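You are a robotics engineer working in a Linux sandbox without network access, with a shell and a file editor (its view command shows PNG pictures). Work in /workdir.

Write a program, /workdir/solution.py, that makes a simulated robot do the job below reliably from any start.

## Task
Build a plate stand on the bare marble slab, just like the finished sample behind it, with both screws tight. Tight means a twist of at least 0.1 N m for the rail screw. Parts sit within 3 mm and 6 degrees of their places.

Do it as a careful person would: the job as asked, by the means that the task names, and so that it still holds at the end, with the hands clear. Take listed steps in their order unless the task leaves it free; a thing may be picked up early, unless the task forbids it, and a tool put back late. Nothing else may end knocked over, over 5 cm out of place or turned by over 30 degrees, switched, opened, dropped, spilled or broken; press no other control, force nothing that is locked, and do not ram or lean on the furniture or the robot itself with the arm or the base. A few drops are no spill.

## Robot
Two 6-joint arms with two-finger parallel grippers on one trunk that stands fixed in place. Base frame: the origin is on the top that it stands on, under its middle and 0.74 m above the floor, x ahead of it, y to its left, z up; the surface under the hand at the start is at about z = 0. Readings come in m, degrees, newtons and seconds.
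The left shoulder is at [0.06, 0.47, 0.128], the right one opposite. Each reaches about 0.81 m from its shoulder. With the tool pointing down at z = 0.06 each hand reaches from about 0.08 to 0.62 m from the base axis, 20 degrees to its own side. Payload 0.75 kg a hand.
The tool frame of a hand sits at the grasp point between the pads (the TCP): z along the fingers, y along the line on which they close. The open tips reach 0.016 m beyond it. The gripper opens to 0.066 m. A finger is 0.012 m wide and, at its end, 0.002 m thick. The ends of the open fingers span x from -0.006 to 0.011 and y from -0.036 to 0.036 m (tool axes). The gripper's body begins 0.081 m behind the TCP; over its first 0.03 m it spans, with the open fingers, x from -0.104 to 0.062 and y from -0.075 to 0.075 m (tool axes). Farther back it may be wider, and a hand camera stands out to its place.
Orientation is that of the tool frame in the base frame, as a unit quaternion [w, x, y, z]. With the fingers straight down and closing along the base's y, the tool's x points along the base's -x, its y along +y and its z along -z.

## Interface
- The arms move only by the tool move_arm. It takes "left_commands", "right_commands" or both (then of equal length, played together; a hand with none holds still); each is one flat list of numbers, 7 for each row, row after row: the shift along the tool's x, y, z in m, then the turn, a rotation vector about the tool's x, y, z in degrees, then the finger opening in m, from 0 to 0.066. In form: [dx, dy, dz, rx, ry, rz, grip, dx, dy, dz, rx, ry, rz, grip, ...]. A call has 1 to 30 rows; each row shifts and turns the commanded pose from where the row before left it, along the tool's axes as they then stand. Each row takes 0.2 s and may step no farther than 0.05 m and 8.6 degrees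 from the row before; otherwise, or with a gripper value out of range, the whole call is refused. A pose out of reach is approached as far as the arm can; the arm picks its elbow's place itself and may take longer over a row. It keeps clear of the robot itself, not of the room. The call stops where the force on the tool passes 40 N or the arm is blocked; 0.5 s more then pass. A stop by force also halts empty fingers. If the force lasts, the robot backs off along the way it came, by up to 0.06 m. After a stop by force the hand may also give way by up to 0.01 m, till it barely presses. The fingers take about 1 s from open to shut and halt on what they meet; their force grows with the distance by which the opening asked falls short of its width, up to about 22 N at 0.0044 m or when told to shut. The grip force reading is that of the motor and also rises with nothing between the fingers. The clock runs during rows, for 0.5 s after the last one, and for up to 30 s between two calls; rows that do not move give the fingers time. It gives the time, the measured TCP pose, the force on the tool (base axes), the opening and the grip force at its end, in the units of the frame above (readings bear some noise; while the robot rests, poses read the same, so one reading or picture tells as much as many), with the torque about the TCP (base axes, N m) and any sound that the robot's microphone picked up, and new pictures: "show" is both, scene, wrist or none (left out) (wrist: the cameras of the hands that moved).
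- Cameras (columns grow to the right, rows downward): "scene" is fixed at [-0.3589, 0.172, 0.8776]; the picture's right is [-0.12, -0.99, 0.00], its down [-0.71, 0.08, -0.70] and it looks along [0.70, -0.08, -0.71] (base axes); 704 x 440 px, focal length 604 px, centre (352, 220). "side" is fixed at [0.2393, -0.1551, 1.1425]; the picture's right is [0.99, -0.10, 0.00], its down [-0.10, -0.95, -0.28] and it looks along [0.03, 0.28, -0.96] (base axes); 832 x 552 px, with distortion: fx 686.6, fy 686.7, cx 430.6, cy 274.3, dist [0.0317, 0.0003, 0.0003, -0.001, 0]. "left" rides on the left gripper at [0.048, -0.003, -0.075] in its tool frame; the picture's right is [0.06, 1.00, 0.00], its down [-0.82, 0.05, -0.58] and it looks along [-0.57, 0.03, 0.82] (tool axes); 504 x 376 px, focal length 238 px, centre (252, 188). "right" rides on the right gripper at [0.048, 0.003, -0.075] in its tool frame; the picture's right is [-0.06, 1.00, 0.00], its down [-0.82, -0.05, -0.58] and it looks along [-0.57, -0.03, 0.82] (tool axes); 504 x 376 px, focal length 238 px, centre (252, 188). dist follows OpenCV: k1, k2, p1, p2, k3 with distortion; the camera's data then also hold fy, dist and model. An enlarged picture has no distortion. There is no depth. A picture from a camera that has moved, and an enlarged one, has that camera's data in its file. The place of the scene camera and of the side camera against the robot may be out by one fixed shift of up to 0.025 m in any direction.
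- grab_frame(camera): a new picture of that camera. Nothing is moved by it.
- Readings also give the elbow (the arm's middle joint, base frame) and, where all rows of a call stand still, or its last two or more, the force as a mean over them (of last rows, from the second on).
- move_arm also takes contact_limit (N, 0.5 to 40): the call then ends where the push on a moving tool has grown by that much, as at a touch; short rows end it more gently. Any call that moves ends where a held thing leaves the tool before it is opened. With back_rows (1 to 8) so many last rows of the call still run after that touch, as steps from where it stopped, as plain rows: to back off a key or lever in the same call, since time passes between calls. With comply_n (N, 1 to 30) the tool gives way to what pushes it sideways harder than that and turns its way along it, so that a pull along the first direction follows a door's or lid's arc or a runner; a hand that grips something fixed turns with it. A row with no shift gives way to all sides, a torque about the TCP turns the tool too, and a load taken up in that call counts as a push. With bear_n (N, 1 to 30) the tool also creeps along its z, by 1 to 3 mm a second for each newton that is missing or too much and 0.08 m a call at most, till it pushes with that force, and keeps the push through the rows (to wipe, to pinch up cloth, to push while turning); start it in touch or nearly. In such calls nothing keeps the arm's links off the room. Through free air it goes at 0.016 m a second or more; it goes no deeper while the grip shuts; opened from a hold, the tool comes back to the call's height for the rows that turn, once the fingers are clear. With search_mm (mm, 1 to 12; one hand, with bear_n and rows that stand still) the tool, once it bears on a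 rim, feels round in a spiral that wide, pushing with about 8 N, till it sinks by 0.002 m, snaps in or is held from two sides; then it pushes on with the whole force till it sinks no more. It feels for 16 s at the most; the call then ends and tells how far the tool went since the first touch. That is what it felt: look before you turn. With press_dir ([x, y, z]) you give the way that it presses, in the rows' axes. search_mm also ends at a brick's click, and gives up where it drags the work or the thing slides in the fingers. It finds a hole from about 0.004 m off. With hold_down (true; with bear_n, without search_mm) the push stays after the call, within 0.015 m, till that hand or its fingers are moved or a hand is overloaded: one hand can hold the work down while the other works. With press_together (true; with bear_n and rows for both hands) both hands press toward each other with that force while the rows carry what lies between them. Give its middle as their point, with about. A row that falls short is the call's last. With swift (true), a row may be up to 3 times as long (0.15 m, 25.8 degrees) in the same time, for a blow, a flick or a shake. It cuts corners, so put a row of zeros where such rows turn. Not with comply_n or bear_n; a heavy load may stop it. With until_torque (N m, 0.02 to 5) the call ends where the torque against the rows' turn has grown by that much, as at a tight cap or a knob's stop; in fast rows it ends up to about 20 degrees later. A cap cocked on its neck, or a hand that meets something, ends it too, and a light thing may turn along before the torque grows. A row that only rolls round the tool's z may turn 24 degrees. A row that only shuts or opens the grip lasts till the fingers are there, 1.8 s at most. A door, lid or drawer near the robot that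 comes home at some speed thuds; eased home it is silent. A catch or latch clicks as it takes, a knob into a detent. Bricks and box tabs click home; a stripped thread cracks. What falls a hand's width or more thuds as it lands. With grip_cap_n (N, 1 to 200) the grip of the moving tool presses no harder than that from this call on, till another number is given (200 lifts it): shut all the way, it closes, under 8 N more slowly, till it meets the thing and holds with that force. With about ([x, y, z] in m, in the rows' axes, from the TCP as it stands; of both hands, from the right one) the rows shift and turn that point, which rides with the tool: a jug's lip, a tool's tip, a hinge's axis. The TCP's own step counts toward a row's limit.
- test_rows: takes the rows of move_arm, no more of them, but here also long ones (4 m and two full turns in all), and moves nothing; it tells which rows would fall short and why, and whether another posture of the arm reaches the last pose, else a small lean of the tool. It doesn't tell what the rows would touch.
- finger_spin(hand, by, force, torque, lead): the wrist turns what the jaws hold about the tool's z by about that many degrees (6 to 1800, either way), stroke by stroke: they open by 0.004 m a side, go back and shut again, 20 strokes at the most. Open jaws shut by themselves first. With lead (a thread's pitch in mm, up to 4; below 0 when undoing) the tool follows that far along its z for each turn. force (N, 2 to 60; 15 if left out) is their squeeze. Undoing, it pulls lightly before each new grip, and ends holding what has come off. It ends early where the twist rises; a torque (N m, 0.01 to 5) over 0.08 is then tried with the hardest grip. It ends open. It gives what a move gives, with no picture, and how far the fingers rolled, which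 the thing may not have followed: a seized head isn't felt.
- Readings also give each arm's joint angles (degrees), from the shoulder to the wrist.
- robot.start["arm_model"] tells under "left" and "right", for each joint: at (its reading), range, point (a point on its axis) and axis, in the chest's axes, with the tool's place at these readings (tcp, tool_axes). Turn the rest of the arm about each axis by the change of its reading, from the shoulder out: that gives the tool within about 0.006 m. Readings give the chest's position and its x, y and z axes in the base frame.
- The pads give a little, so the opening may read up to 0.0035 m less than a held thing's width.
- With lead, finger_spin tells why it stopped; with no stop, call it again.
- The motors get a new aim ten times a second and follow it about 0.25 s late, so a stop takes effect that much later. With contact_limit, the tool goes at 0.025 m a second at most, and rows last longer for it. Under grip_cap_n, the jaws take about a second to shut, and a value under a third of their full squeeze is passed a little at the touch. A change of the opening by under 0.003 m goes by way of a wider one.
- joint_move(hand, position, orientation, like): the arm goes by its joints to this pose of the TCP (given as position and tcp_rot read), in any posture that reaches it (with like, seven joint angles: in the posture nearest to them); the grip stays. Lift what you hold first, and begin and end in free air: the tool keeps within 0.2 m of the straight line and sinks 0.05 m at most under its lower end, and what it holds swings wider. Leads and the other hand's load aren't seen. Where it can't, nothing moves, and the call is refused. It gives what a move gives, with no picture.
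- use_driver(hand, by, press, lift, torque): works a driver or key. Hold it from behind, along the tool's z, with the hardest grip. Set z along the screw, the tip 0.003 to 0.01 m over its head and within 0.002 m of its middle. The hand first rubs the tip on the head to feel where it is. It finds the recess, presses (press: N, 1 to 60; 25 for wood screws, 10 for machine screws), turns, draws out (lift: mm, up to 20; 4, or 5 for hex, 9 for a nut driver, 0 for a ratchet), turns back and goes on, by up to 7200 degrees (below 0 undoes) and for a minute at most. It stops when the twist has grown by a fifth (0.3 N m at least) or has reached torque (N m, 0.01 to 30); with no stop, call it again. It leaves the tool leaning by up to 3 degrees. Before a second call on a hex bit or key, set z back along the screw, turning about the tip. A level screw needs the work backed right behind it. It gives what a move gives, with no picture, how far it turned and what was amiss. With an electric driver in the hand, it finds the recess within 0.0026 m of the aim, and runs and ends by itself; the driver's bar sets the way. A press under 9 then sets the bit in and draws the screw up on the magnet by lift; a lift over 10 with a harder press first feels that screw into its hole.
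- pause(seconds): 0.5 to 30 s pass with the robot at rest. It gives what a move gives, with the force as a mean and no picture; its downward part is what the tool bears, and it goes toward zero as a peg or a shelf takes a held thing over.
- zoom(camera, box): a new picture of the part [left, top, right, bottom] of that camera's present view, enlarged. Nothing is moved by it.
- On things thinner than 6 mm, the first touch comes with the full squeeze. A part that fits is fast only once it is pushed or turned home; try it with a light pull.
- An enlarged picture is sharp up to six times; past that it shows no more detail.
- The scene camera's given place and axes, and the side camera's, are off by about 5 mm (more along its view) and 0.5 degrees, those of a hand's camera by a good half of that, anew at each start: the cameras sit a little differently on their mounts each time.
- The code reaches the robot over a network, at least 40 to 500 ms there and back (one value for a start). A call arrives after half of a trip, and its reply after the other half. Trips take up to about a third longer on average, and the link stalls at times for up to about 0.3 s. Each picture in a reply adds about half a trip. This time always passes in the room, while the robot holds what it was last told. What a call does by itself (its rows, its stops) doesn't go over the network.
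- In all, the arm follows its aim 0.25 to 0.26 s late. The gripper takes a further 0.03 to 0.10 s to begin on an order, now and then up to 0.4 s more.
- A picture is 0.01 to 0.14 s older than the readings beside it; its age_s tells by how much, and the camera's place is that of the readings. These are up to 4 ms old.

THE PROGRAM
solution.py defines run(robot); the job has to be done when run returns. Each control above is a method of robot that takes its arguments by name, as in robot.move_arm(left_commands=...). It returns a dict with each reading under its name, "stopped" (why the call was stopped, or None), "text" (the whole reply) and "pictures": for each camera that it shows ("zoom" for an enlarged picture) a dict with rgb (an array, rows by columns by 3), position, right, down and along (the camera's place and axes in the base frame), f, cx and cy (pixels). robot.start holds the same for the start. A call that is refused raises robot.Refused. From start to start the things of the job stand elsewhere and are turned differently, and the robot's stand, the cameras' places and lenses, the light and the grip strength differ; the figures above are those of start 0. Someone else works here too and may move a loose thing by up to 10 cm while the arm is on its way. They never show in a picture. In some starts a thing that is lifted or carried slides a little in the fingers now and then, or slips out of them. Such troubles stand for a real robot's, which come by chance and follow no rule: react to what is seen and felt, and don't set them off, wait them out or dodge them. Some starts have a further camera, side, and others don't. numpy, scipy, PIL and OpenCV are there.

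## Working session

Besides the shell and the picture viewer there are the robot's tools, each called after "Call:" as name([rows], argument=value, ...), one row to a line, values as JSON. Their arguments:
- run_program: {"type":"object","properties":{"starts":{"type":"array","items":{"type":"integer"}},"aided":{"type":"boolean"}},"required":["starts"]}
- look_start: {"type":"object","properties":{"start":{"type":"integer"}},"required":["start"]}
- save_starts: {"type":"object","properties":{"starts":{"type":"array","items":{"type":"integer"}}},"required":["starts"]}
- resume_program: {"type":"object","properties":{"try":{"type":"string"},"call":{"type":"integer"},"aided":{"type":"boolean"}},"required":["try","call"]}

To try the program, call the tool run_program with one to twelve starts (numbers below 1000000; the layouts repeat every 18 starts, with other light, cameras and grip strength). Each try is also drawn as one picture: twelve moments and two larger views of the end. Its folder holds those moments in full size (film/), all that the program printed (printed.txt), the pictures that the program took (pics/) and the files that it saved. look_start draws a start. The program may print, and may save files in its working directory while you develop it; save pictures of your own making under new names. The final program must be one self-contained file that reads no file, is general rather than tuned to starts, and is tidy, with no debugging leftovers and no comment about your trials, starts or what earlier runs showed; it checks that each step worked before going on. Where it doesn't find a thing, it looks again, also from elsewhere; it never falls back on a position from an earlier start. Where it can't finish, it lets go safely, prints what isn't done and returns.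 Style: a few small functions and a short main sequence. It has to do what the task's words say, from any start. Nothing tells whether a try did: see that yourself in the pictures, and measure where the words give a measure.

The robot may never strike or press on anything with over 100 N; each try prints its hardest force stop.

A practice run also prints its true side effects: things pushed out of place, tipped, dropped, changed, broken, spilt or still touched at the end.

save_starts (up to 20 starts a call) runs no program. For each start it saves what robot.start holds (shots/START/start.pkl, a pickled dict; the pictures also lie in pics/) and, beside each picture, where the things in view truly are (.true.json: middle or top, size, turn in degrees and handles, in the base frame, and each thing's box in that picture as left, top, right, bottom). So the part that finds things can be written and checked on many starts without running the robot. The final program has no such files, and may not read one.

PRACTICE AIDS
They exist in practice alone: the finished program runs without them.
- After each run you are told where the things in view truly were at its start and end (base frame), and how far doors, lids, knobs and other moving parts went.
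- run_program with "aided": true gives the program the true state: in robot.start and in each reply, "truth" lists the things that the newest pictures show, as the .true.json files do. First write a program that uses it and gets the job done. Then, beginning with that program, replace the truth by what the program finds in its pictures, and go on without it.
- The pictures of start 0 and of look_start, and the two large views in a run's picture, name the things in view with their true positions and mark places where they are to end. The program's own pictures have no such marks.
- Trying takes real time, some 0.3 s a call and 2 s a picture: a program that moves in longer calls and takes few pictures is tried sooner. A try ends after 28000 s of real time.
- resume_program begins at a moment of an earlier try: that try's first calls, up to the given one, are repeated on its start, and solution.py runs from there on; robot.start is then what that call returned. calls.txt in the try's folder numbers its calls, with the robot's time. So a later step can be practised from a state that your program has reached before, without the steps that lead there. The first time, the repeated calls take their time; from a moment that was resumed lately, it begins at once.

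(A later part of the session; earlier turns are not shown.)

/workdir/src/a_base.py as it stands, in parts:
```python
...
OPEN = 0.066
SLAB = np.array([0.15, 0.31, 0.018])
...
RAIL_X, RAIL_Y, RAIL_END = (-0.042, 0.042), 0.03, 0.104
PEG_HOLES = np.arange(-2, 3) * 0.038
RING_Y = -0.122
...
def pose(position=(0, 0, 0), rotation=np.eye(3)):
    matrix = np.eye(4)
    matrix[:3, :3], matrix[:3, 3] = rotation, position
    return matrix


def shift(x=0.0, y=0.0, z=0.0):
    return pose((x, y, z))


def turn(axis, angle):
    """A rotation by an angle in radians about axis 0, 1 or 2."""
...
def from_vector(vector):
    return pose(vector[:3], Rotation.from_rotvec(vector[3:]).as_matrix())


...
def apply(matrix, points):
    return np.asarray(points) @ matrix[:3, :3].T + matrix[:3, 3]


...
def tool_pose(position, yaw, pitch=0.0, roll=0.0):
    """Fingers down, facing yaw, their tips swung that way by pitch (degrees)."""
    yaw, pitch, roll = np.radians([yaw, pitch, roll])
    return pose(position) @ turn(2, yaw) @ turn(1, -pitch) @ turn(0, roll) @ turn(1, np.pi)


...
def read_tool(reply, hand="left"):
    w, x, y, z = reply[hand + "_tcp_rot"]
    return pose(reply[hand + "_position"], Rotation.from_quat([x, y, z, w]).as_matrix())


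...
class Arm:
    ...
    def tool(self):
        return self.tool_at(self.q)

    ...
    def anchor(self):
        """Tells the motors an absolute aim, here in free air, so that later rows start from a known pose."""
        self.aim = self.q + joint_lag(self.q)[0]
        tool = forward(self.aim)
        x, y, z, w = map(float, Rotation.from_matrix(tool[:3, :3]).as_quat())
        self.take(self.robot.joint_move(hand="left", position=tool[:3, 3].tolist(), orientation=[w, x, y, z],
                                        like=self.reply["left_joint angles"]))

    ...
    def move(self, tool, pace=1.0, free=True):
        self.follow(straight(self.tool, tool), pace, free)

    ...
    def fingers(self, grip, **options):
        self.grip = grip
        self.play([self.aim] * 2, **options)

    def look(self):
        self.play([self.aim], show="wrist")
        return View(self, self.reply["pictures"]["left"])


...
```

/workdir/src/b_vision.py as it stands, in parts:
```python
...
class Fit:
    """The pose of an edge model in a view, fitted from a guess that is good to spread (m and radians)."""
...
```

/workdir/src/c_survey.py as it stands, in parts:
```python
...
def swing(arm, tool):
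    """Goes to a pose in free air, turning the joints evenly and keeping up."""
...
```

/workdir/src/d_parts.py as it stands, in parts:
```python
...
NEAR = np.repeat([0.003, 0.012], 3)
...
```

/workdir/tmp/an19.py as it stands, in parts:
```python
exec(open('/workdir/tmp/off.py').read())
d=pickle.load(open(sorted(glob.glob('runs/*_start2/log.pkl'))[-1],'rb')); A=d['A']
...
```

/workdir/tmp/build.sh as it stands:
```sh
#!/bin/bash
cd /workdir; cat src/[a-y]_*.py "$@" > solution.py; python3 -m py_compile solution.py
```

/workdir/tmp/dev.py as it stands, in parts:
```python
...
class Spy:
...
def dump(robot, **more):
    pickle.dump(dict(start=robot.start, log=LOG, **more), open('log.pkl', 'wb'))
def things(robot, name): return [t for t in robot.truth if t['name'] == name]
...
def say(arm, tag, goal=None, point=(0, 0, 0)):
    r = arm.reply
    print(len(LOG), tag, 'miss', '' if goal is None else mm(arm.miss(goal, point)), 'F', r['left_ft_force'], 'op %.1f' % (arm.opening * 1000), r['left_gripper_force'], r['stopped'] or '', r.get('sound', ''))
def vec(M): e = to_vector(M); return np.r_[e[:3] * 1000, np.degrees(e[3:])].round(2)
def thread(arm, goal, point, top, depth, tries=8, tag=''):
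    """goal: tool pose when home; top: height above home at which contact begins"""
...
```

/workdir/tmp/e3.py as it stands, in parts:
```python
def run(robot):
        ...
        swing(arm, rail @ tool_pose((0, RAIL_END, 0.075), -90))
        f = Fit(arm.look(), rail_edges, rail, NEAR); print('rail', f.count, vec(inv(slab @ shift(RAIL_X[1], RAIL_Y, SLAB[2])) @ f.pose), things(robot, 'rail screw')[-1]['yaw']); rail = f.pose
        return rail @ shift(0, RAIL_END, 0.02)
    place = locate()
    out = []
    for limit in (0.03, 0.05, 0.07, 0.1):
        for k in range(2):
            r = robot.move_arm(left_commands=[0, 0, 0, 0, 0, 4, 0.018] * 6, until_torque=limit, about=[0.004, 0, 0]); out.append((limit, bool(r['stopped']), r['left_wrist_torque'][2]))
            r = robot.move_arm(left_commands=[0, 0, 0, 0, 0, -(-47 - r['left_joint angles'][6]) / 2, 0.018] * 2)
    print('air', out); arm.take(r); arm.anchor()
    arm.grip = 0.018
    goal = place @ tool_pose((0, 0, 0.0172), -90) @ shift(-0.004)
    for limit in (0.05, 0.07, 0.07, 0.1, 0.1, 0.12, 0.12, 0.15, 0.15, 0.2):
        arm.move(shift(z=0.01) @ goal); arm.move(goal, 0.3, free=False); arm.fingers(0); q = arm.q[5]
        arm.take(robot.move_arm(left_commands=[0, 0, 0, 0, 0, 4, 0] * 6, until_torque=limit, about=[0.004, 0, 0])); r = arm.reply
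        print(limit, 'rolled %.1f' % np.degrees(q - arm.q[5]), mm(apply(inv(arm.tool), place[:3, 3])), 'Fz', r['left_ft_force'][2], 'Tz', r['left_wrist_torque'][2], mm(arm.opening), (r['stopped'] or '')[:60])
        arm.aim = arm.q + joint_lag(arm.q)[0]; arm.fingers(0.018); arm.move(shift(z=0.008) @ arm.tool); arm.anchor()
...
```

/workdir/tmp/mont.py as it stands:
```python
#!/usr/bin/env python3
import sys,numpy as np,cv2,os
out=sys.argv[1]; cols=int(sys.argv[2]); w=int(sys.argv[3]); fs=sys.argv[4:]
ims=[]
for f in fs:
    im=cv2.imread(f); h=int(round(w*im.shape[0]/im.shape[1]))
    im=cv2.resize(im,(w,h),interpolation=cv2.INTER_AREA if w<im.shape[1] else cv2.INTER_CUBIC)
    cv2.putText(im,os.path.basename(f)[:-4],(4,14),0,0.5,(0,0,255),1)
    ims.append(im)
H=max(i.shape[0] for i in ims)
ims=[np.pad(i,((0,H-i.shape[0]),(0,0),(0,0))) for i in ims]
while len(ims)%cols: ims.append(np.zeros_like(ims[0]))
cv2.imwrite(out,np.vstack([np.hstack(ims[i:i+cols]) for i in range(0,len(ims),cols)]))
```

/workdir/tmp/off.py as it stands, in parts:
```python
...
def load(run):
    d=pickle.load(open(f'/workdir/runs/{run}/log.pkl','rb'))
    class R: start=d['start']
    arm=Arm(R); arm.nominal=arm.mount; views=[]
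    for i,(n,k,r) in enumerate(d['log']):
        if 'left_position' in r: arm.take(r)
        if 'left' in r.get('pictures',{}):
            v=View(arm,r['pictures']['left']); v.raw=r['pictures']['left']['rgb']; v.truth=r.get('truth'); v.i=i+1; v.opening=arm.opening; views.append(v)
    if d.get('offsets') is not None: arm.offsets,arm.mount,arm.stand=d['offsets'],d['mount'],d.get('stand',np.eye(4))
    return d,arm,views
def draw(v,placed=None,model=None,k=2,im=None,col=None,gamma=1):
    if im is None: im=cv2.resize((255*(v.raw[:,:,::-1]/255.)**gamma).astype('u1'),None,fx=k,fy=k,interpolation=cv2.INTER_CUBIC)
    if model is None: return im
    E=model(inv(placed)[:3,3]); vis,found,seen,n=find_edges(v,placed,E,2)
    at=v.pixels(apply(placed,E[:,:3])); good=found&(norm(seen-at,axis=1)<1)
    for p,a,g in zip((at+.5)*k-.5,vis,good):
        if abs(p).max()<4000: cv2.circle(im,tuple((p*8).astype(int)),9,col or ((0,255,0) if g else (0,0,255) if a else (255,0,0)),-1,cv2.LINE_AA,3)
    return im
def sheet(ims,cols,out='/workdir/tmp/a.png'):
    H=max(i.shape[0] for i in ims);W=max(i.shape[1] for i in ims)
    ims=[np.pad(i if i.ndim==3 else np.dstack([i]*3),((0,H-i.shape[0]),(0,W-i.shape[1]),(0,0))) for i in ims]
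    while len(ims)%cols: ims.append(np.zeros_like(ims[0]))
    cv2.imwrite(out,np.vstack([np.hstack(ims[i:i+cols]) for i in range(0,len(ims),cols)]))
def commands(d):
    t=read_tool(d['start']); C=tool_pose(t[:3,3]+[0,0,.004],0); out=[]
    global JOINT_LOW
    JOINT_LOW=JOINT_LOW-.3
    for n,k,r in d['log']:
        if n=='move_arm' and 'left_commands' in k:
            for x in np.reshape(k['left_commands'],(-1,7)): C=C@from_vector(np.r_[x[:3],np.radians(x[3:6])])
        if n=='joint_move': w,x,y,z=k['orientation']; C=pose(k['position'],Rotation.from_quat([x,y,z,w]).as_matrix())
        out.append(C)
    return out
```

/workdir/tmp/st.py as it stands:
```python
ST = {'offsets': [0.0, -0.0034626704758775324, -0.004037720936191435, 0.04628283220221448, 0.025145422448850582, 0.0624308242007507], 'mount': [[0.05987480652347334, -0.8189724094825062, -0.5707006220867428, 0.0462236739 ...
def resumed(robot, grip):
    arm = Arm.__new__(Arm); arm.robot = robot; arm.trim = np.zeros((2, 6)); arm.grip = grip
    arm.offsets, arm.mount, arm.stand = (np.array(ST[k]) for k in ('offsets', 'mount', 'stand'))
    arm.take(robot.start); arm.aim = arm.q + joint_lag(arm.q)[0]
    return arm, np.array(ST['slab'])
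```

Call:
resume_program(try="017_start0", call=226, aided=true)

```text
start 0: the program ran to its end; ended at 563 s after 108 calls; force stops 0; side effects: none; picture: runs/018_start0/film.png
truly, at the start (base frame, m): beech rail middle [0.41, 0.314, 0.01], turned 90.0 degrees; short peg middle [0.198, 0.403, 0.039], turned 104.0 degrees; short peg middle [0.207, 0.368, 0.039], turned 104.0 degrees; short peg middle [0.216, 0.333, 0.039], turned 104.0 degrees; short peg middle [0.224, 0.298, 0.039], turned 104.0 degrees; short peg middle [0.233, 0.264, 0.039], turned 104.0 degrees; beech rail middle [0.556, 0.374, 0.01], turned -83.0 degrees; long peg middle [0.245, 0.415, 0.059], turned 104.0 degrees; long peg middle [0.254, 0.38, 0.059], turned 104.0 degrees; long peg middle [0.262, 0.345, 0.059], turned 104.0 degrees; long peg middle [0.271, 0.31, 0.059], turned 104.0 degrees; long peg middle [0.28, 0.275, 0.059], turned 104.0 degrees; cutlery beaker middle [0.487, 0.129, 0.043], turned -62.0 degrees; rail screw middle [0.243, 0.225, 0.022], turned 104.0 degrees; rail screw middle [0.289, 0.236, 0.022], turned 104.0 degrees; filter bowl middle [0.36, -0.428, 0.08], turned -90.0 degrees
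truly, at the end (base frame, m): beech rail middle [0.392, 0.03, 0.028], turned 90.0 degrees; short peg middle [0.198, 0.404, 0.039], turned 104.0 degrees; short peg middle [0.207, 0.369, 0.039], turned 104.0 degrees; short peg middle [0.215, 0.334, 0.039], turned 104.0 degrees; short peg middle [0.224, 0.299, 0.039], turned 104.0 degrees; short peg middle [0.232, 0.265, 0.039], turned 104.0 degrees; beech rail middle [0.31, 0.03, 0.028], turned -91.0 degrees; long peg middle [0.245, 0.416, 0.059], turned 104.0 degrees; long peg middle [0.253, 0.381, 0.059], turned 104.0 degrees; long peg middle [0.262, 0.346, 0.059], turned 104.0 degrees; long peg middle [0.27, 0.311, 0.059], turned 104.0 degrees; long peg middle [0.279, 0.276, 0.059], turned 104.0 degrees; cutlery beaker middle [0.487, 0.129, 0.043], turned -62.0 degrees; rail screw middle [0.316, 0.175, 0.016], turned 120.0 degrees; rail screw middle [0.391, 0.135, 0.026], turned -132.0 degrees; filter bowl middle [0.36, -0.428, 0.08], turned -90.0 degrees
rail 196 [-1.22  0.56  0.   -0.12  0.02  0.22] -126.0
air [(0.03, False, 0.04), (0.03, False, 0.01), (0.05, False, 0.0), (0.05, False, 0.01), (0.07, False, 0.06), (0.07, False, -0.02), (0.1, False, -0.02), (0.1, False, 0.02)]
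0.05 rolled 2.4 [ 4.6  0.9 16.4] Fz 1.3 Tz -0.07 9.7 stopped in row 3 (left hand): the torque grew by the amount 
0.07 rolled 17.1 [ 5.   0.8 16.3] Fz 2.3 Tz -0.06 9.7 stopped in row 6 (left hand): the torque grew by the amount 
0.07 rolled 7.6 [ 3.8  0.8 16.3] Fz 1.8 Tz -0.05 9.7 stopped in row 3 (left hand): the torque grew by the amount 
0.1 rolled 1.9 [ 3.3  0.4 16.5] Fz 1.3 Tz -0.05 9.7 stopped in row 3 (left hand): the torque grew by the amount 
0.1 rolled 16.4 [ 4.3  0.8 16.5] Fz 1.0 Tz -0.04 9.7 stopped in row 6 (left hand): the torque grew by the amount 
0.12 rolled 3.5 [ 3.3  0.1 16.2] Fz 0.8 Tz -0.08 9.7 stopped in row 3 (left hand): the torque grew by the amount 
0.12 rolled 22.7 [ 3.8  0.  16.2] Fz 7.4 Tz 0.17 9.7 
0.15 rolled 22.8 [ 4.1  0.  16.1] Fz 11.9 Tz 0.21 9.7 
0.15 rolled 22.6 [ 4.5 -0.4 16.2] Fz 10.9 Tz 0.16 9.7 
0.2 rolled 23.3 [ 6.2 -0.5 16.3] Fz 7.3 Tz 0.09 9.7 
rail 201 [-0.31  0.44  0.19 -0.02  0.09 -0.05] -131.0
]
fingers rolled: 11.0
strokes: 2
stopped: the twist at the wrist rose to the torque asked for [0.18, 0.09, -0.03] 0.0174 -29.4 544.0
]
fingers rolled: 30.0
strokes: 1 [0.05, 0.01, 0.01] 0.0168 -48.0 556.5
rail 202 [-0.22  0.12  0.03 -0.03  0.13 -0.06] -132.0
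```

```bash
cd /workdir && tail -1 runs/018_start0/calls.txt; cat > tmp/e4.py <<'E'
def run(robot):
    robot = Spy(robot)
    arm, slab = resumed(robot, 0.05); W = slab @ shift(-0.35)
    arm.anchor(); arm.move(shift(z=0.08) @ arm.tool); arm.look(); T0 = robot.truth
    def own(name, near): return min(things(robot, name), key=lambda t: norm(np.array(t['centre'][:2]) - near))
    try:
        t = things(robot, 'cutlery beaker')[0]
        part = W @ shift(*t['centre'][:2]); hold = tool_pose((0, 0, 0.06), -45, 30) @ shift(-0.004); arm.grip = OPEN
        swing(arm, shift(z=0.13) @ part @ hold); arm.move(shift(z=0.03) @ part @ hold @ shift(z=-0.07)); arm.look()
        arm.move(shift(z=0.05) @ part @ hold); arm.move(part @ hold, 0.5); say(arm, 'down', part @ hold); arm.fingers(0); say(arm, 'shut', part @ hold)
        hold = inv(part) @ arm.tool
        arm.move(shift(z=0.09) @ part @ hold, 0.6); arm.look()
        place = slab @ shift(0, RING_Y, SLAB[2]) @ turn(2, np.radians(-18))
        swing(arm, shift(-0.02, 0.04, 0.06) @ place @ hold); arm.look(); print(things(robot, 'cutlery beaker'))
        foot = apply(inv(hold), (0, 0, 0))
        arm.move(shift(z=0.035) @ place @ hold)
        thread(arm, place @ hold, foot, 0.008, 0.007, 4); arm.look(); print(things(robot, 'cutlery beaker'))
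        arm.fingers(OPEN); arm.move(shift(z=0.03) @ arm.tool @ shift(z=-0.07)); arm.look(); print(things(robot, 'cutlery beaker'))
        for name, L, x in (('long peg', 0.105, RAIL_X[1]), ('short peg', 0.065, RAIL_X[0])):
            pegs = sorted([t for t in T0 if t['name'] == name], key=lambda t: -t['centre'][1])
            for t, y in list(zip(pegs, PEG_HOLES))[:3]:
                part = W @ shift(*t['centre'][:2], 0.006); hold = tool_pose((0, 0, L - 0.015), -76, 25) @ shift(-0.004)
                arm.move(pose((0, 0, max(0, 0.17 - arm.tool[2, 3]))) @ arm.tool @ shift(z=-0.02)); arm.grip = 0.024
                swing(arm, shift(z=0.2 - L) @ part @ hold); arm.move(shift(z=0.05) @ part @ hold); arm.look()
                arm.move(part @ hold, 0.5); say(arm, 'down', part @ hold); arm.fingers(0)
                hold = inv(part) @ arm.tool; hold = hold @ shift(0, apply(inv(hold), (0, 0, L - 0.015))[1], 0)
                arm.move(shift(z=0.025) @ part @ hold, 0.3, free=False); arm.move(shift(z=0.12) @ part @ hold, 0.7)
                place = slab @ shift(x, RAIL_Y + y, 0.038) @ turn(2, np.radians(11))
                swing(arm, shift(-0.03, 0.06, 0.09) @ place @ hold); arm.move(shift(-x, 0.0, 0.03) @ place @ hold if x > 0 else shift(-0.01, 0.02, 0.03) @ place @ hold)
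                v = arm.look(); robot.zoom(camera='left', box=[126, 0, 378, 188])
                f = Fit(v, rail_edges, slab @ shift(x, RAIL_Y, SLAB[2]), NEAR); print('rail', f.count, vec(inv(slab @ shift(x, RAIL_Y, SLAB[2])) @ f.pose), own(name, place[:2, 3])['tilt'])
                place = f.pose @ shift(0, y, 0.02) @ turn(2, np.radians(11)); foot = apply(inv(hold), (0, 0, 0))
                if thread(arm, place @ hold, foot, 0, 0.005, 4):
                    for z in (0.01, 0.015, 0.02):
                        goal = shift(z=-z) @ place @ hold; arm.move(goal, 0.3, free=False); say(arm, z, goal, foot)
                arm.look(); print(own(name, place[:2, 3]))
                arm.fingers(0.024); arm.move(shift(z=0.03) @ arm.tool @ shift(z=-0.03)); arm.look(); print(own(name, place[:2, 3]))
    except Trouble as e:
        print(e)
    dump(robot, **ST)
E
tmp/build.sh tmp/dev.py tmp/st.py tmp/e4.py
```

```text
334 562.5 s move_arm
```

Call:
resume_program(try="018_start0", call=334, aided=true)

```text
start 0: the program ran to its end; ended at 842 s after 186 calls; force stops 0; side effects: dr peg00 on the floor; picture: runs/019_start0/film.png
truly, at the start (base frame, m): beech rail middle [0.41, 0.314, 0.01], turned 90.0 degrees; short peg middle [0.198, 0.403, 0.039], turned 104.0 degrees; short peg middle [0.207, 0.368, 0.039], turned 104.0 degrees; short peg middle [0.216, 0.333, 0.039], turned 104.0 degrees; short peg middle [0.224, 0.298, 0.039], turned 104.0 degrees; short peg middle [0.233, 0.264, 0.039], turned 104.0 degrees; beech rail middle [0.556, 0.374, 0.01], turned -83.0 degrees; long peg middle [0.245, 0.415, 0.059], turned 104.0 degrees; long peg middle [0.254, 0.38, 0.059], turned 104.0 degrees; long peg middle [0.262, 0.345,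 0.059], turned 104.0 degrees; long peg middle [0.271, 0.31, 0.059], turned 104.0 degrees; long peg middle [0.28, 0.275, 0.059], turned 104.0 degrees; cutlery beaker middle [0.487, 0.129, 0.043], turned -62.0 degrees; rail screw middle [0.243, 0.225, 0.022], turned 104.0 degrees; rail screw middle [0.289, 0.236, 0.022], turned 104.0 degrees; filter bowl middle [0.36, -0.428, 0.08], turned -90.0 degrees
truly, at the end (base frame, m): beech rail middle [0.392, 0.03, 0.028], turned 90.0 degrees; short peg middle [-0.616, -0.915, -0.735], turned -49.0 degrees; short peg middle [0.308, -0.007, 0.056], turned 123.0 degrees; short peg middle [0.166, 0.052, 0.005], turned 148.0 degrees; short peg middle [0.218, 0.3, 0.039], turned 105.0 degrees; short peg middle [0.228, 0.265, 0.039], turned 106.0 degrees; beech rail middle [0.309, 0.031, 0.028], turned -91.0 degrees; long peg middle [0.392, -0.046, 0.076], turned 107.0 degrees; long peg middle [0.392, -0.01, 0.076], turned 123.0 degrees; long peg middle [0.394, 0.013, 0.084], turned 102.0 degrees; long peg middle [0.264, 0.312, 0.059], turned 105.0 degrees; long peg middle [0.274, 0.278, 0.059], turned 106.0 degrees; cutlery beaker middle [0.35, -0.12, 0.061], turned -79.0 degrees; rail screw middle [0.316, 0.175, 0.016], turned 120.0 degrees; rail screw middle [0.391, 0.135, 0.026], turned -132.0 degrees; filter bowl middle [0.36, -0.428, 0.08], turned -90.0 degrees
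0.01  0.82  0.09  0.06 -0.07 -0.09] 0
89  tap miss [ 0.3 -2.6  5.2] F [-1.5, 2.9, 7.8] op 8.4 21.8  
92  tap miss [ 2.1 -3.   5.4] F [1.0, -3.0, 7.8] op 8.4 22.2  
95  tap miss [ 2.  -1.4  5.2] F [-0.9, 1.4, 8.4] op 8.4 21.5  
98  tap miss [ 1.9 -3.1  5.3] F [1.6, -3.2, 8.0] op 8.4 21.7  
{'name': 'long peg', 'centre': [0.392, 0.031, 0.09], 'size': [0.01, 0.01, 0.105], 'yaw': 120.0, 'tilt': 2, 'foot_top_z': [0.038, 0.143]}
{'name': 'long peg', 'centre': [0.394, 0.013, 0.084], 'size': [0.01, 0.01, 0.105], 'yaw': 102.0, 'tilt': 21, 'foot_top_z': [0.033, 0.135]}
107 down miss [-3.5 -0.8 24.8] F [0.1, -0.8, 3.0] op 24.4 0.1  
rail 44 [ 1.27  0.37  0.79  0.13 -0.03 -0.65] 2
117  tap miss [ 2.8 -2.7 21.9] F [-0.2, -0.2, 2.7] op 8.6 21.7  
120  tap miss [ 2.3 -1.7 18.9] F [-0.6, -1.8, 2.5] op 8.6 21.9  
123  tap miss [ 2.1 -2.2 18.1] F [0.4, -1.6, 2.8] op 8.6 22.0  
126  tap miss [ 1.8 -2.7 14.3] F [-0.3, -2.5, 3.4] op 8.6 21.9  
{'name': 'short peg', 'centre': [0.31, -0.048, 0.08], 'size': [0.01, 0.01, 0.065], 'yaw': 114.0, 'tilt': 1, 'foot_top_z': [0.048, 0.113]}
{'name': 'short peg', 'centre': [0.231, 0.264, 0.039], 'size': [0.01, 0.01, 0.065], 'yaw': 105.0, 'tilt': 0, 'foot_top_z': [0.006, 0.071]}
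135 down miss [-3.8 -0.2 15.4] F [-0.2, 0.6, 3.9] op 23.5 0.0  
rail 79 [ 1.8   0.14  0.56  0.2   0.05 -0.94] 2
145  tap miss [ 2.3 -1.4  9.8] F [-0.1, -0.9, 3.0] op 8.8 21.6  
148  tap miss [0.2 0.7 6.9] F [1.0, -1.9, 2.5] op 8.8 22.0  
151  tap miss [-0.9  0.3  5.7] F [-0.1, -1.4, 5.1] op 8.8 22.2  
154  tap miss [-0.1  1.7  4. ] F [1.7, -1.3, 3.2] op 8.8 21.6  
{'name': 'short peg', 'centre': [0.308, -0.006, 0.068], 'size': [0.01, 0.01, 0.065], 'yaw': 122.0, 'tilt': 3, 'foot_top_z': [0.035, 0.101]}
{'name': 'short peg', 'centre': [0.309, -0.008, 0.056], 'size': [0.01, 0.01, 0.065], 'yaw': 123.0, 'tilt': 0, 'foot_top_z': [0.023, 0.088]}
163 down miss [-5.2  4.5  8.3] F [0.4, 0.6, 3.6] op 23.7 0.2  
rail 76 [ 1.64  0.27  0.42  0.24 -0.06 -0.99] 1
173  tap miss [-0.9  1.2  3.5] F [1.2, -0.3, 4.0] op 8.6 21.9  
176  tap miss [0.3 1.  3.7] F [-0.4, -0.2, 5.6] op 8.6 22.1  
179  tap miss [0.2 0.3 4.3] F [2.0, -1.9, 7.8] op 8.6 22.0  
182  tap miss [-0.   0.   4.3] F [0.1, -1.2, 6.7] op 8.6 21.4  
{'name': 'short peg', 'centre': [0.31, 0.029, 0.07], 'size': [0.01, 0.01, 0.065], 'yaw': 119.0, 'tilt': 5, 'foot_top_z': [0.038, 0.103]}
{'name': 'short peg', 'centre': [0.308, -0.007, 0.056], 'size': [0.01, 0.01, 0.065], 'yaw': 123.0, 'tilt': 0, 'foot_top_z': [0.023, 0.088]}
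```

```bash
cd /workdir && head -48 runs/019_start0/printed.txt | cut -c1-170; ls runs/019_start0/pics/*.png | xargs -n1 basename | tr '\n' ' '
```

```text
8 down miss [-0.4 -0.1 -0.6] F [1.0, -1.5, 3.7] op 65.5 0.0  
9 shut miss [-0.4 -0.1 -0.8] F [-2.6, 1.1, 5.0] op 48.7 21.8  
[{'name': 'cutlery beaker', 'centre': [0.327, -0.083, 0.12], 'size': [0.05, 0.05, 0.085], 'yaw': -79.0, 'tilt': 0, 'foot_top_z': [0.077, 0.163]}]
17  tap miss [ 0.9 -1.8  6. ] F [1.1, -0.8, 9.2] op 48.7 21.5  
20  tap miss [ 1.6 -2.1  5.2] F [1.6, -5.7, 11.2] op 48.7 21.8  
23  tap miss [ 0.9 -0.1  4.2] F [-2.8, 6.9, 6.3] op 48.7 22.1  
26  tap miss [ 0.6  0.8 -0.9] F [-1.9, 3.5, 2.0] op 48.7 21.4  
[{'name': 'cutlery beaker', 'centre': [0.35, -0.121, 0.061], 'size': [0.05, 0.05, 0.085], 'yaw': -79.0, 'tilt': 2, 'foot_top_z': [0.018, 0.105]}]
[{'name': 'cutlery beaker', 'centre': [0.35, -0.12, 0.061], 'size': [0.05, 0.05, 0.085], 'yaw': -79.0, 'tilt': 0, 'foot_top_z': [0.018, 0.103]}]
35 down miss [-1.7  0.5  1.4] F [0.3, 0.8, 3.9] op 24.4 0.2  
rail 59 [ 0.02  0.45  0.15  0.03 -0.05 -0.12] 1
45  tap miss [ 0.3 -0.7 -0.3] F [0.7, -1.6, 3.8] op 8.8 22.1  
46 0.01 miss [-0.1  0.  -0.7] F [3.6, -7.0, 2.9] op 8.8 22.0  
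47 0.015 miss [ 0.5 -0.7 -0.3] F [0.7, -0.9, 4.7] op 8.8 22.4  
48 0.02 miss [ 1.5 -2.7  4.6] F [0.8, -0.9, 8.7] op 8.8 22.1  
{'name': 'long peg', 'centre': [0.392, -0.047, 0.075], 'size': [0.01, 0.01, 0.105], 'yaw': 107.0, 'tilt': 1, 'foot_top_z': [0.023, 0.128]}
{'name': 'long peg', 'centre': [0.392, -0.046, 0.076], 'size': [0.01, 0.01, 0.105], 'yaw': 107.0, 'tilt': 0, 'foot_top_z': [0.023, 0.128]}
57 down miss [-0.4 -1.5 -0.5] F [0.6, -1.1, 3.2] op 23.7 0.1  
rail 57 [ 0.13  0.91  0.52  0.05 -0.12 -0.1 ] 0
67  tap miss [ 0.3 -0.6 -0.4] F [1.4, -0.8, 3.3] op 8.4 21.9  
68 0.01 miss [-0.  -0.4  0.3] F [3.7, -6.4, 1.5] op 8.4 21.9  
69 0.015 miss [ 0.5 -0.1 -0.2] F [-0.6, -1.2, 3.9] op 8.4 22.3  
70 0.02 miss [ 1.8 -2.5  4.7] F [1.0, -0.8, 7.2] op 8.8 22.3  
{'name': 'long peg', 'centre': [0.393, -0.008, 0.075], 'size': [0.01, 0.01, 0.105], 'yaw': 122.0, 'tilt': 1, 'foot_top_z': [0.023, 0.128]}
{'name': 'long peg', 'centre': [0.392, -0.007, 0.076], 'size': [0.01, 0.01, 0.105], 'yaw': 122.0, 'tilt': 0, 'foot_top_z': [0.023, 0.128]}
79 down miss [-0.4 -0.4  0.8] F [1.7, 0.1, 3.7] op 23.7 0.0  
rail 66 [-0.01  0.82  0.09  0.06 -0.07 -0.09] 0
89  tap miss [ 0.3 -2.6  5.2] F [-1.5, 2.9, 7.8] op 8.4 21.8  
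92  tap miss [ 2.1 -3.   5.4] F [1.0, -3.0, 7.8] op 8.4 22.2  
95  tap miss [ 2.  -1.4  5.2] F [-0.9, 1.4, 8.4] op 8.4 21.5  
98  tap miss [ 1.9 -3.1  5.3] F [1.6, -3.2, 8.0] op 8.4 21.7  
{'name': 'long peg', 'centre': [0.392, 0.031, 0.09], 'size': [0.01, 0.01, 0.105], 'yaw': 120.0, 'tilt': 2, 'foot_top_z': [0.038, 0.143]}
{'name': 'long peg', 'centre': [0.394, 0.013, 0.084], 'size': [0.01, 0.01, 0.105], 'yaw': 102.0, 'tilt': 21, 'foot_top_z': [0.033, 0.135]}
107 down miss [-3.5 -0.8 24.8] F [0.1, -0.8, 3.0] op 24.4 0.1  
rail 44 [ 1.27  0.37  0.79  0.13 -0.03 -0.65] 2
117  tap miss [ 2.8 -2.7 21.9] F [-0.2, -0.2, 2.7] op 8.6 21.7  
120  tap miss [ 2.3 -1.7 18.9] F [-0.6, -1.8, 2.5] op 8.6 21.9  
123  tap miss [ 2.1 -2.2 18.1] F [0.4, -1.6, 2.8] op 8.6 22.0  
126  tap miss [ 1.8 -2.7 14.3] F [-0.3, -2.5, 3.4] op 8.6 21.9  
{'name': 'short peg', 'centre': [0.31, -0.048, 0.08], 'size': [0.01, 0.01, 0.065], 'yaw': 114.0, 'tilt': 1, 'foot_top_z': [0.048, 0.113]}
{'name': 'short peg', 'centre': [0.231, 0.264, 0.039], 'size': [0.01, 0.01, 0.065], 'yaw': 105.0, 'tilt': 0, 'foot_top_z': [0.006, 0.071]}
135 down miss [-3.8 -0.2 15.4] F [-0.2, 0.6, 3.9] op 23.5 0.0  
rail 79 [ 1.8   0.14  0.56  0.2   0.05 -0.94] 2
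145  tap miss [ 2.3 -1.4  9.8] F [-0.1, -0.9, 3.0] op 8.8 21.6  
148  tap miss [0.2 0.7 6.9] F [1.0, -1.9, 2.5] op 8.8 22.0  
151  tap miss [-0.9  0.3  5.7] F [-0.1, -1.4, 5.1] op 8.8 22.2  
154  tap miss [-0.1  1.7  4. ] F [1.7, -1.3, 3.2] op 8.8 21.6  
{'name': 'short peg', 'centre': [0.308, -0.006, 0.068], 'size': [0.01, 0.01, 0.065], 'yaw': 122.0, 'tilt': 3, 'foot_top_z': [0.035, 0.101]}
384_left.png 387_left.png 390_left.png 396_left.png 398_left.png 413_left.png 416_left.png 420_left.png 427_left.png 428_zoom.png 436_left.png 439_left.png 443_left.png 450_left.png 451_zoom.png 459_left.png 462_left.png 466_left.png 473_left.png 474_zoom.png 488_left.png 491_left.png 495_left.png 502_left.png 503_zoom.png 517_left.png 520_left.png 524_left.png 531_left.png 532_zoom.png 546_left.png 549_left.png 553_left.png 560_left.png 561_zoom.png 575_left.png 578_left.png 
```

View /workdir/runs/019_start0/film.png

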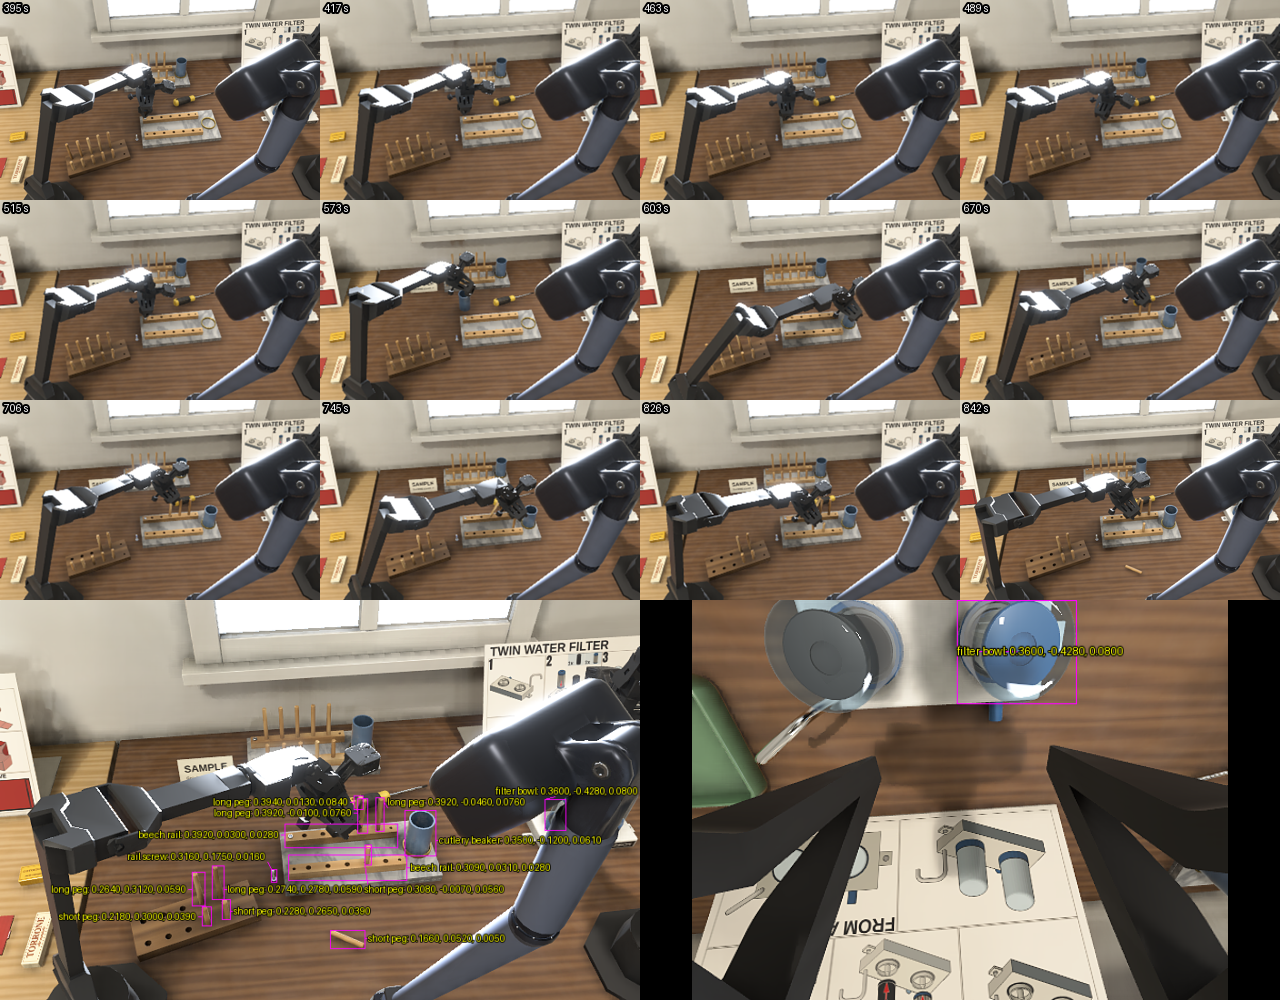

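```bash
cd /workdir && python3 - <<'E'
exec(open('tmp/off.py').read())
d,arm,views=load('019_start0')
for i,(n,k,r) in enumerate(d['log']):
    if 98<=i<108: print(i+1,n,len(k.get('left_commands',[]))//7,r.get('stopped'),r.get('left_position'),r.get('left_joint angles'),repr(r['text'][:200]) if not r['text'].startswith('clock') else '', [x for x in r if not x.startswith(('left','right','chest'))])
print(d['log'][103][2]['text'])
E
python3 tmp/mont.py tmp/a.png 3 504 runs/019_start0/pics/{387_left,390_left,396_left,398_left,420_left,427_left,428_zoom,436_left,439_left,524_left,531_left,532_zoom}.png
```

```text
99 move_arm 1 None [0.3928, 0.0202, 0.1288] [52.3, 24.9, 0.0, 78.0, 4.4, 51.4, -20.4]  ['stopped', 'text', 'clock', 'truth', 'pictures']
100 move_arm 2 None [0.3924, 0.0225, 0.1233] [52.2, 25.1, 0.0, 78.5, 4.4, 51.4, -20.3]  ['stopped', 'text', 'clock', 'truth', 'pictures']
101 move_arm 4 None [0.3878, 0.0356, 0.1797] [51.7, 20.5, 0.0, 74.9, 4.0, 59.6, -19.8]  ['stopped', 'text', 'clock', 'truth', 'pictures']
102 move_arm 1 None [0.3877, 0.0357, 0.1802] [51.7, 20.5, 0.0, 74.8, 4.0, 59.7, -19.8]  ['stopped', 'text', 'clock', 'truth', 'pictures']
103 move_arm 3 None [0.3851, 0.0445, 0.1991] [51.3, 18.4, 0.0, 74.4, 4.0, 62.2, -19.8]  ['stopped', 'text', 'clock', 'truth', 'pictures']
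104 move_arm 13 None [0.1978, 0.4061, 0.1887] [-4.8, -48.6, 0.0, 138.2, 22.2, 85.3, -85.9]  ['stopped', 'text', 'clock', 'truth', 'pictures']
105 move_arm 5 None [0.1944, 0.4039, 0.1048] [-3.5, -45.6, 0.0, 153.2, 23.4, 68.9, -92.4]  ['stopped', 'text', 'clock', 'truth', 'pictures']
106 move_arm 1 None [0.1942, 0.4038, 0.1044] [-3.5, -45.5, 0.0, 153.3, 23.4, 68.8, -92.6]  ['stopped', 'text', 'clock', 'truth', 'pictures']
107 move_arm 5 None [0.1924, 0.4042, 0.0786] [-3.7, -42.9, 0.0, 157.5, 24.7, 62.8, -96.1]  ['stopped', 'text', 'clock', 'truth', 'pictures']
108 move_arm 2 None [0.1927, 0.4044, 0.0782] [-4.5, -42.9, 0.0, 157.7, 25.2, 62.8, -97.4]  ['stopped', 'text', 'clock', 'truth', 'pictures']
clock: 720.0
left_position: [0.1978, 0.4061, 0.1887]
left_tcp_rot: [0.167, 0.631, 0.75, -0.105]
left_ft_force: [2.9, -1.0, 1.7]
left_wrist_torque: [0.09, -0.27, 0.07]
left_opening: 0.0244
left_gripper_force: 0.1
left_joint angles: [-4.8, -48.6, 0.0, 138.2, 22.2, 85.3, -85.9]
left_elbow: [-0.125, 0.4542, 0.3708]
right_position: [0.395, -0.4705, 0.203]
right_tcp_rot: [-0.007, 0.001, 1.0, -0.003]
right_ft_force: [0.0, 0.2, 0.0]
right_wrist_torque: [0.0, 0.0, -0.02]
right_opening: 0.0659
right_gripper_force: 0.0
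right_joint angles: [0.1, -3.8, 0.0, 99.3, -0.3, 85.4, 0.2]
right_elbow: [0.0991, -0.4699, 0.4312]
left joints allow a turn about the tool's z of: [90.0, -260.0]
chest position: [0.0001, 0.0001, 0.1279]
chest axes: [[1.0, 0.0, 0.0], [0.0, 1.0, 0.0], [0.0, 0.0, 1.0]]
```

View /workdir/tmp/a.png

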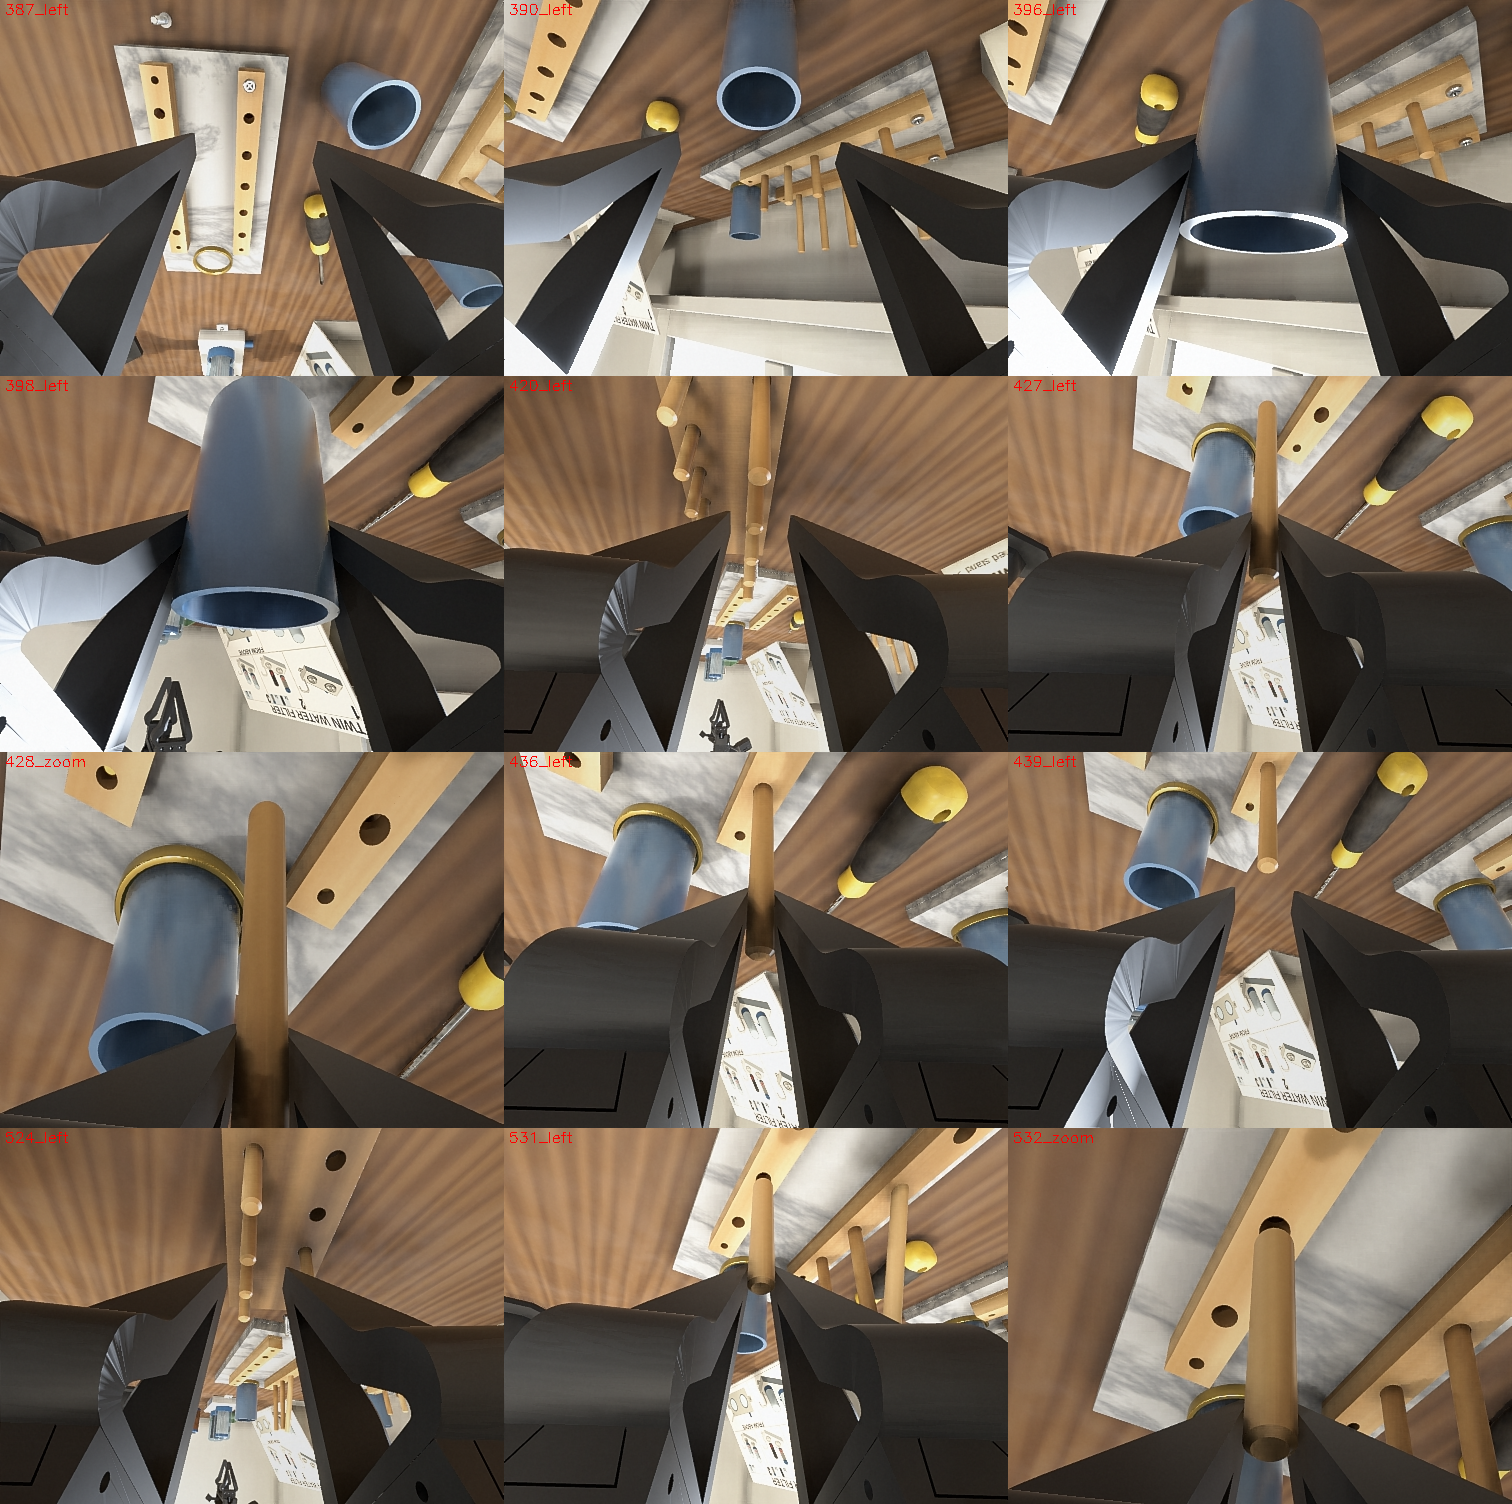

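```bash
cd /workdir && python3 - <<'E'
exec(open('tmp/off.py').read())
d,arm,views=load('019_start0')
import re
seen=set()
for i,(n,k,r) in enumerate(d['log']):
    for l in r['text'].split('\n'):
        if not re.match(r'(clock|left_|right_|chest|left joints|right joints)',l):
            print(i+1,l[:260])
print([j['range'] for j in d['start']['arm_model']['left']['joints']] if 'arm_model' in d['start'] else d['start'].keys())
# commanded steps vs. measured steps
for i in range(102,110):
    n,k,r=d['log'][i]; p=read_tool(d['log'][i-1][2]); C=p
    for x in np.reshape(k['left_commands'],(-1,7)): C=C@from_vector(np.r_[x[:3],np.radians(x[3:6])])
    print(i+1,(C[:3,3]-p[:3,3])*1000,(read_tool(r)[:3,3]-p[:3,3])*1000, r['clock']-d['log'][i-1][2]['clock'], len(k['left_commands'])//7, r['left_ft_force'])
E
```

```text
42 2.00 times; it has an f, cx and cy of its own
64 2.00 times; it has an f, cx and cy of its own
86 2.00 times; it has an f, cx and cy of its own
107 left hand out of reach, approached as far as the arm can: row 3 (row 3: the arm would meet the robot's body; short by 0.007 m and 0.0 degrees)
114 2.00 times; it has an f, cx and cy of its own
129 heard: thud
142 2.00 times; it has an f, cx and cy of its own
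170 2.00 times; it has an f, cx and cy of its ownTraceback (most recent call last):
  File "<stdin>", line 9, in <module>
KeyError: 'joints'
```

```bash
cd /workdir && python3 - <<'E'
exec(open('tmp/off.py').read())
ims=[]
for s in (1,2,9,12,13,15):
    d,arm,views=load(f'007_start{s}')
    ims+= [draw(views[k],k=1) for k in (10,12)]
sheet(ims,4)
E
```

```text
(no output)
```

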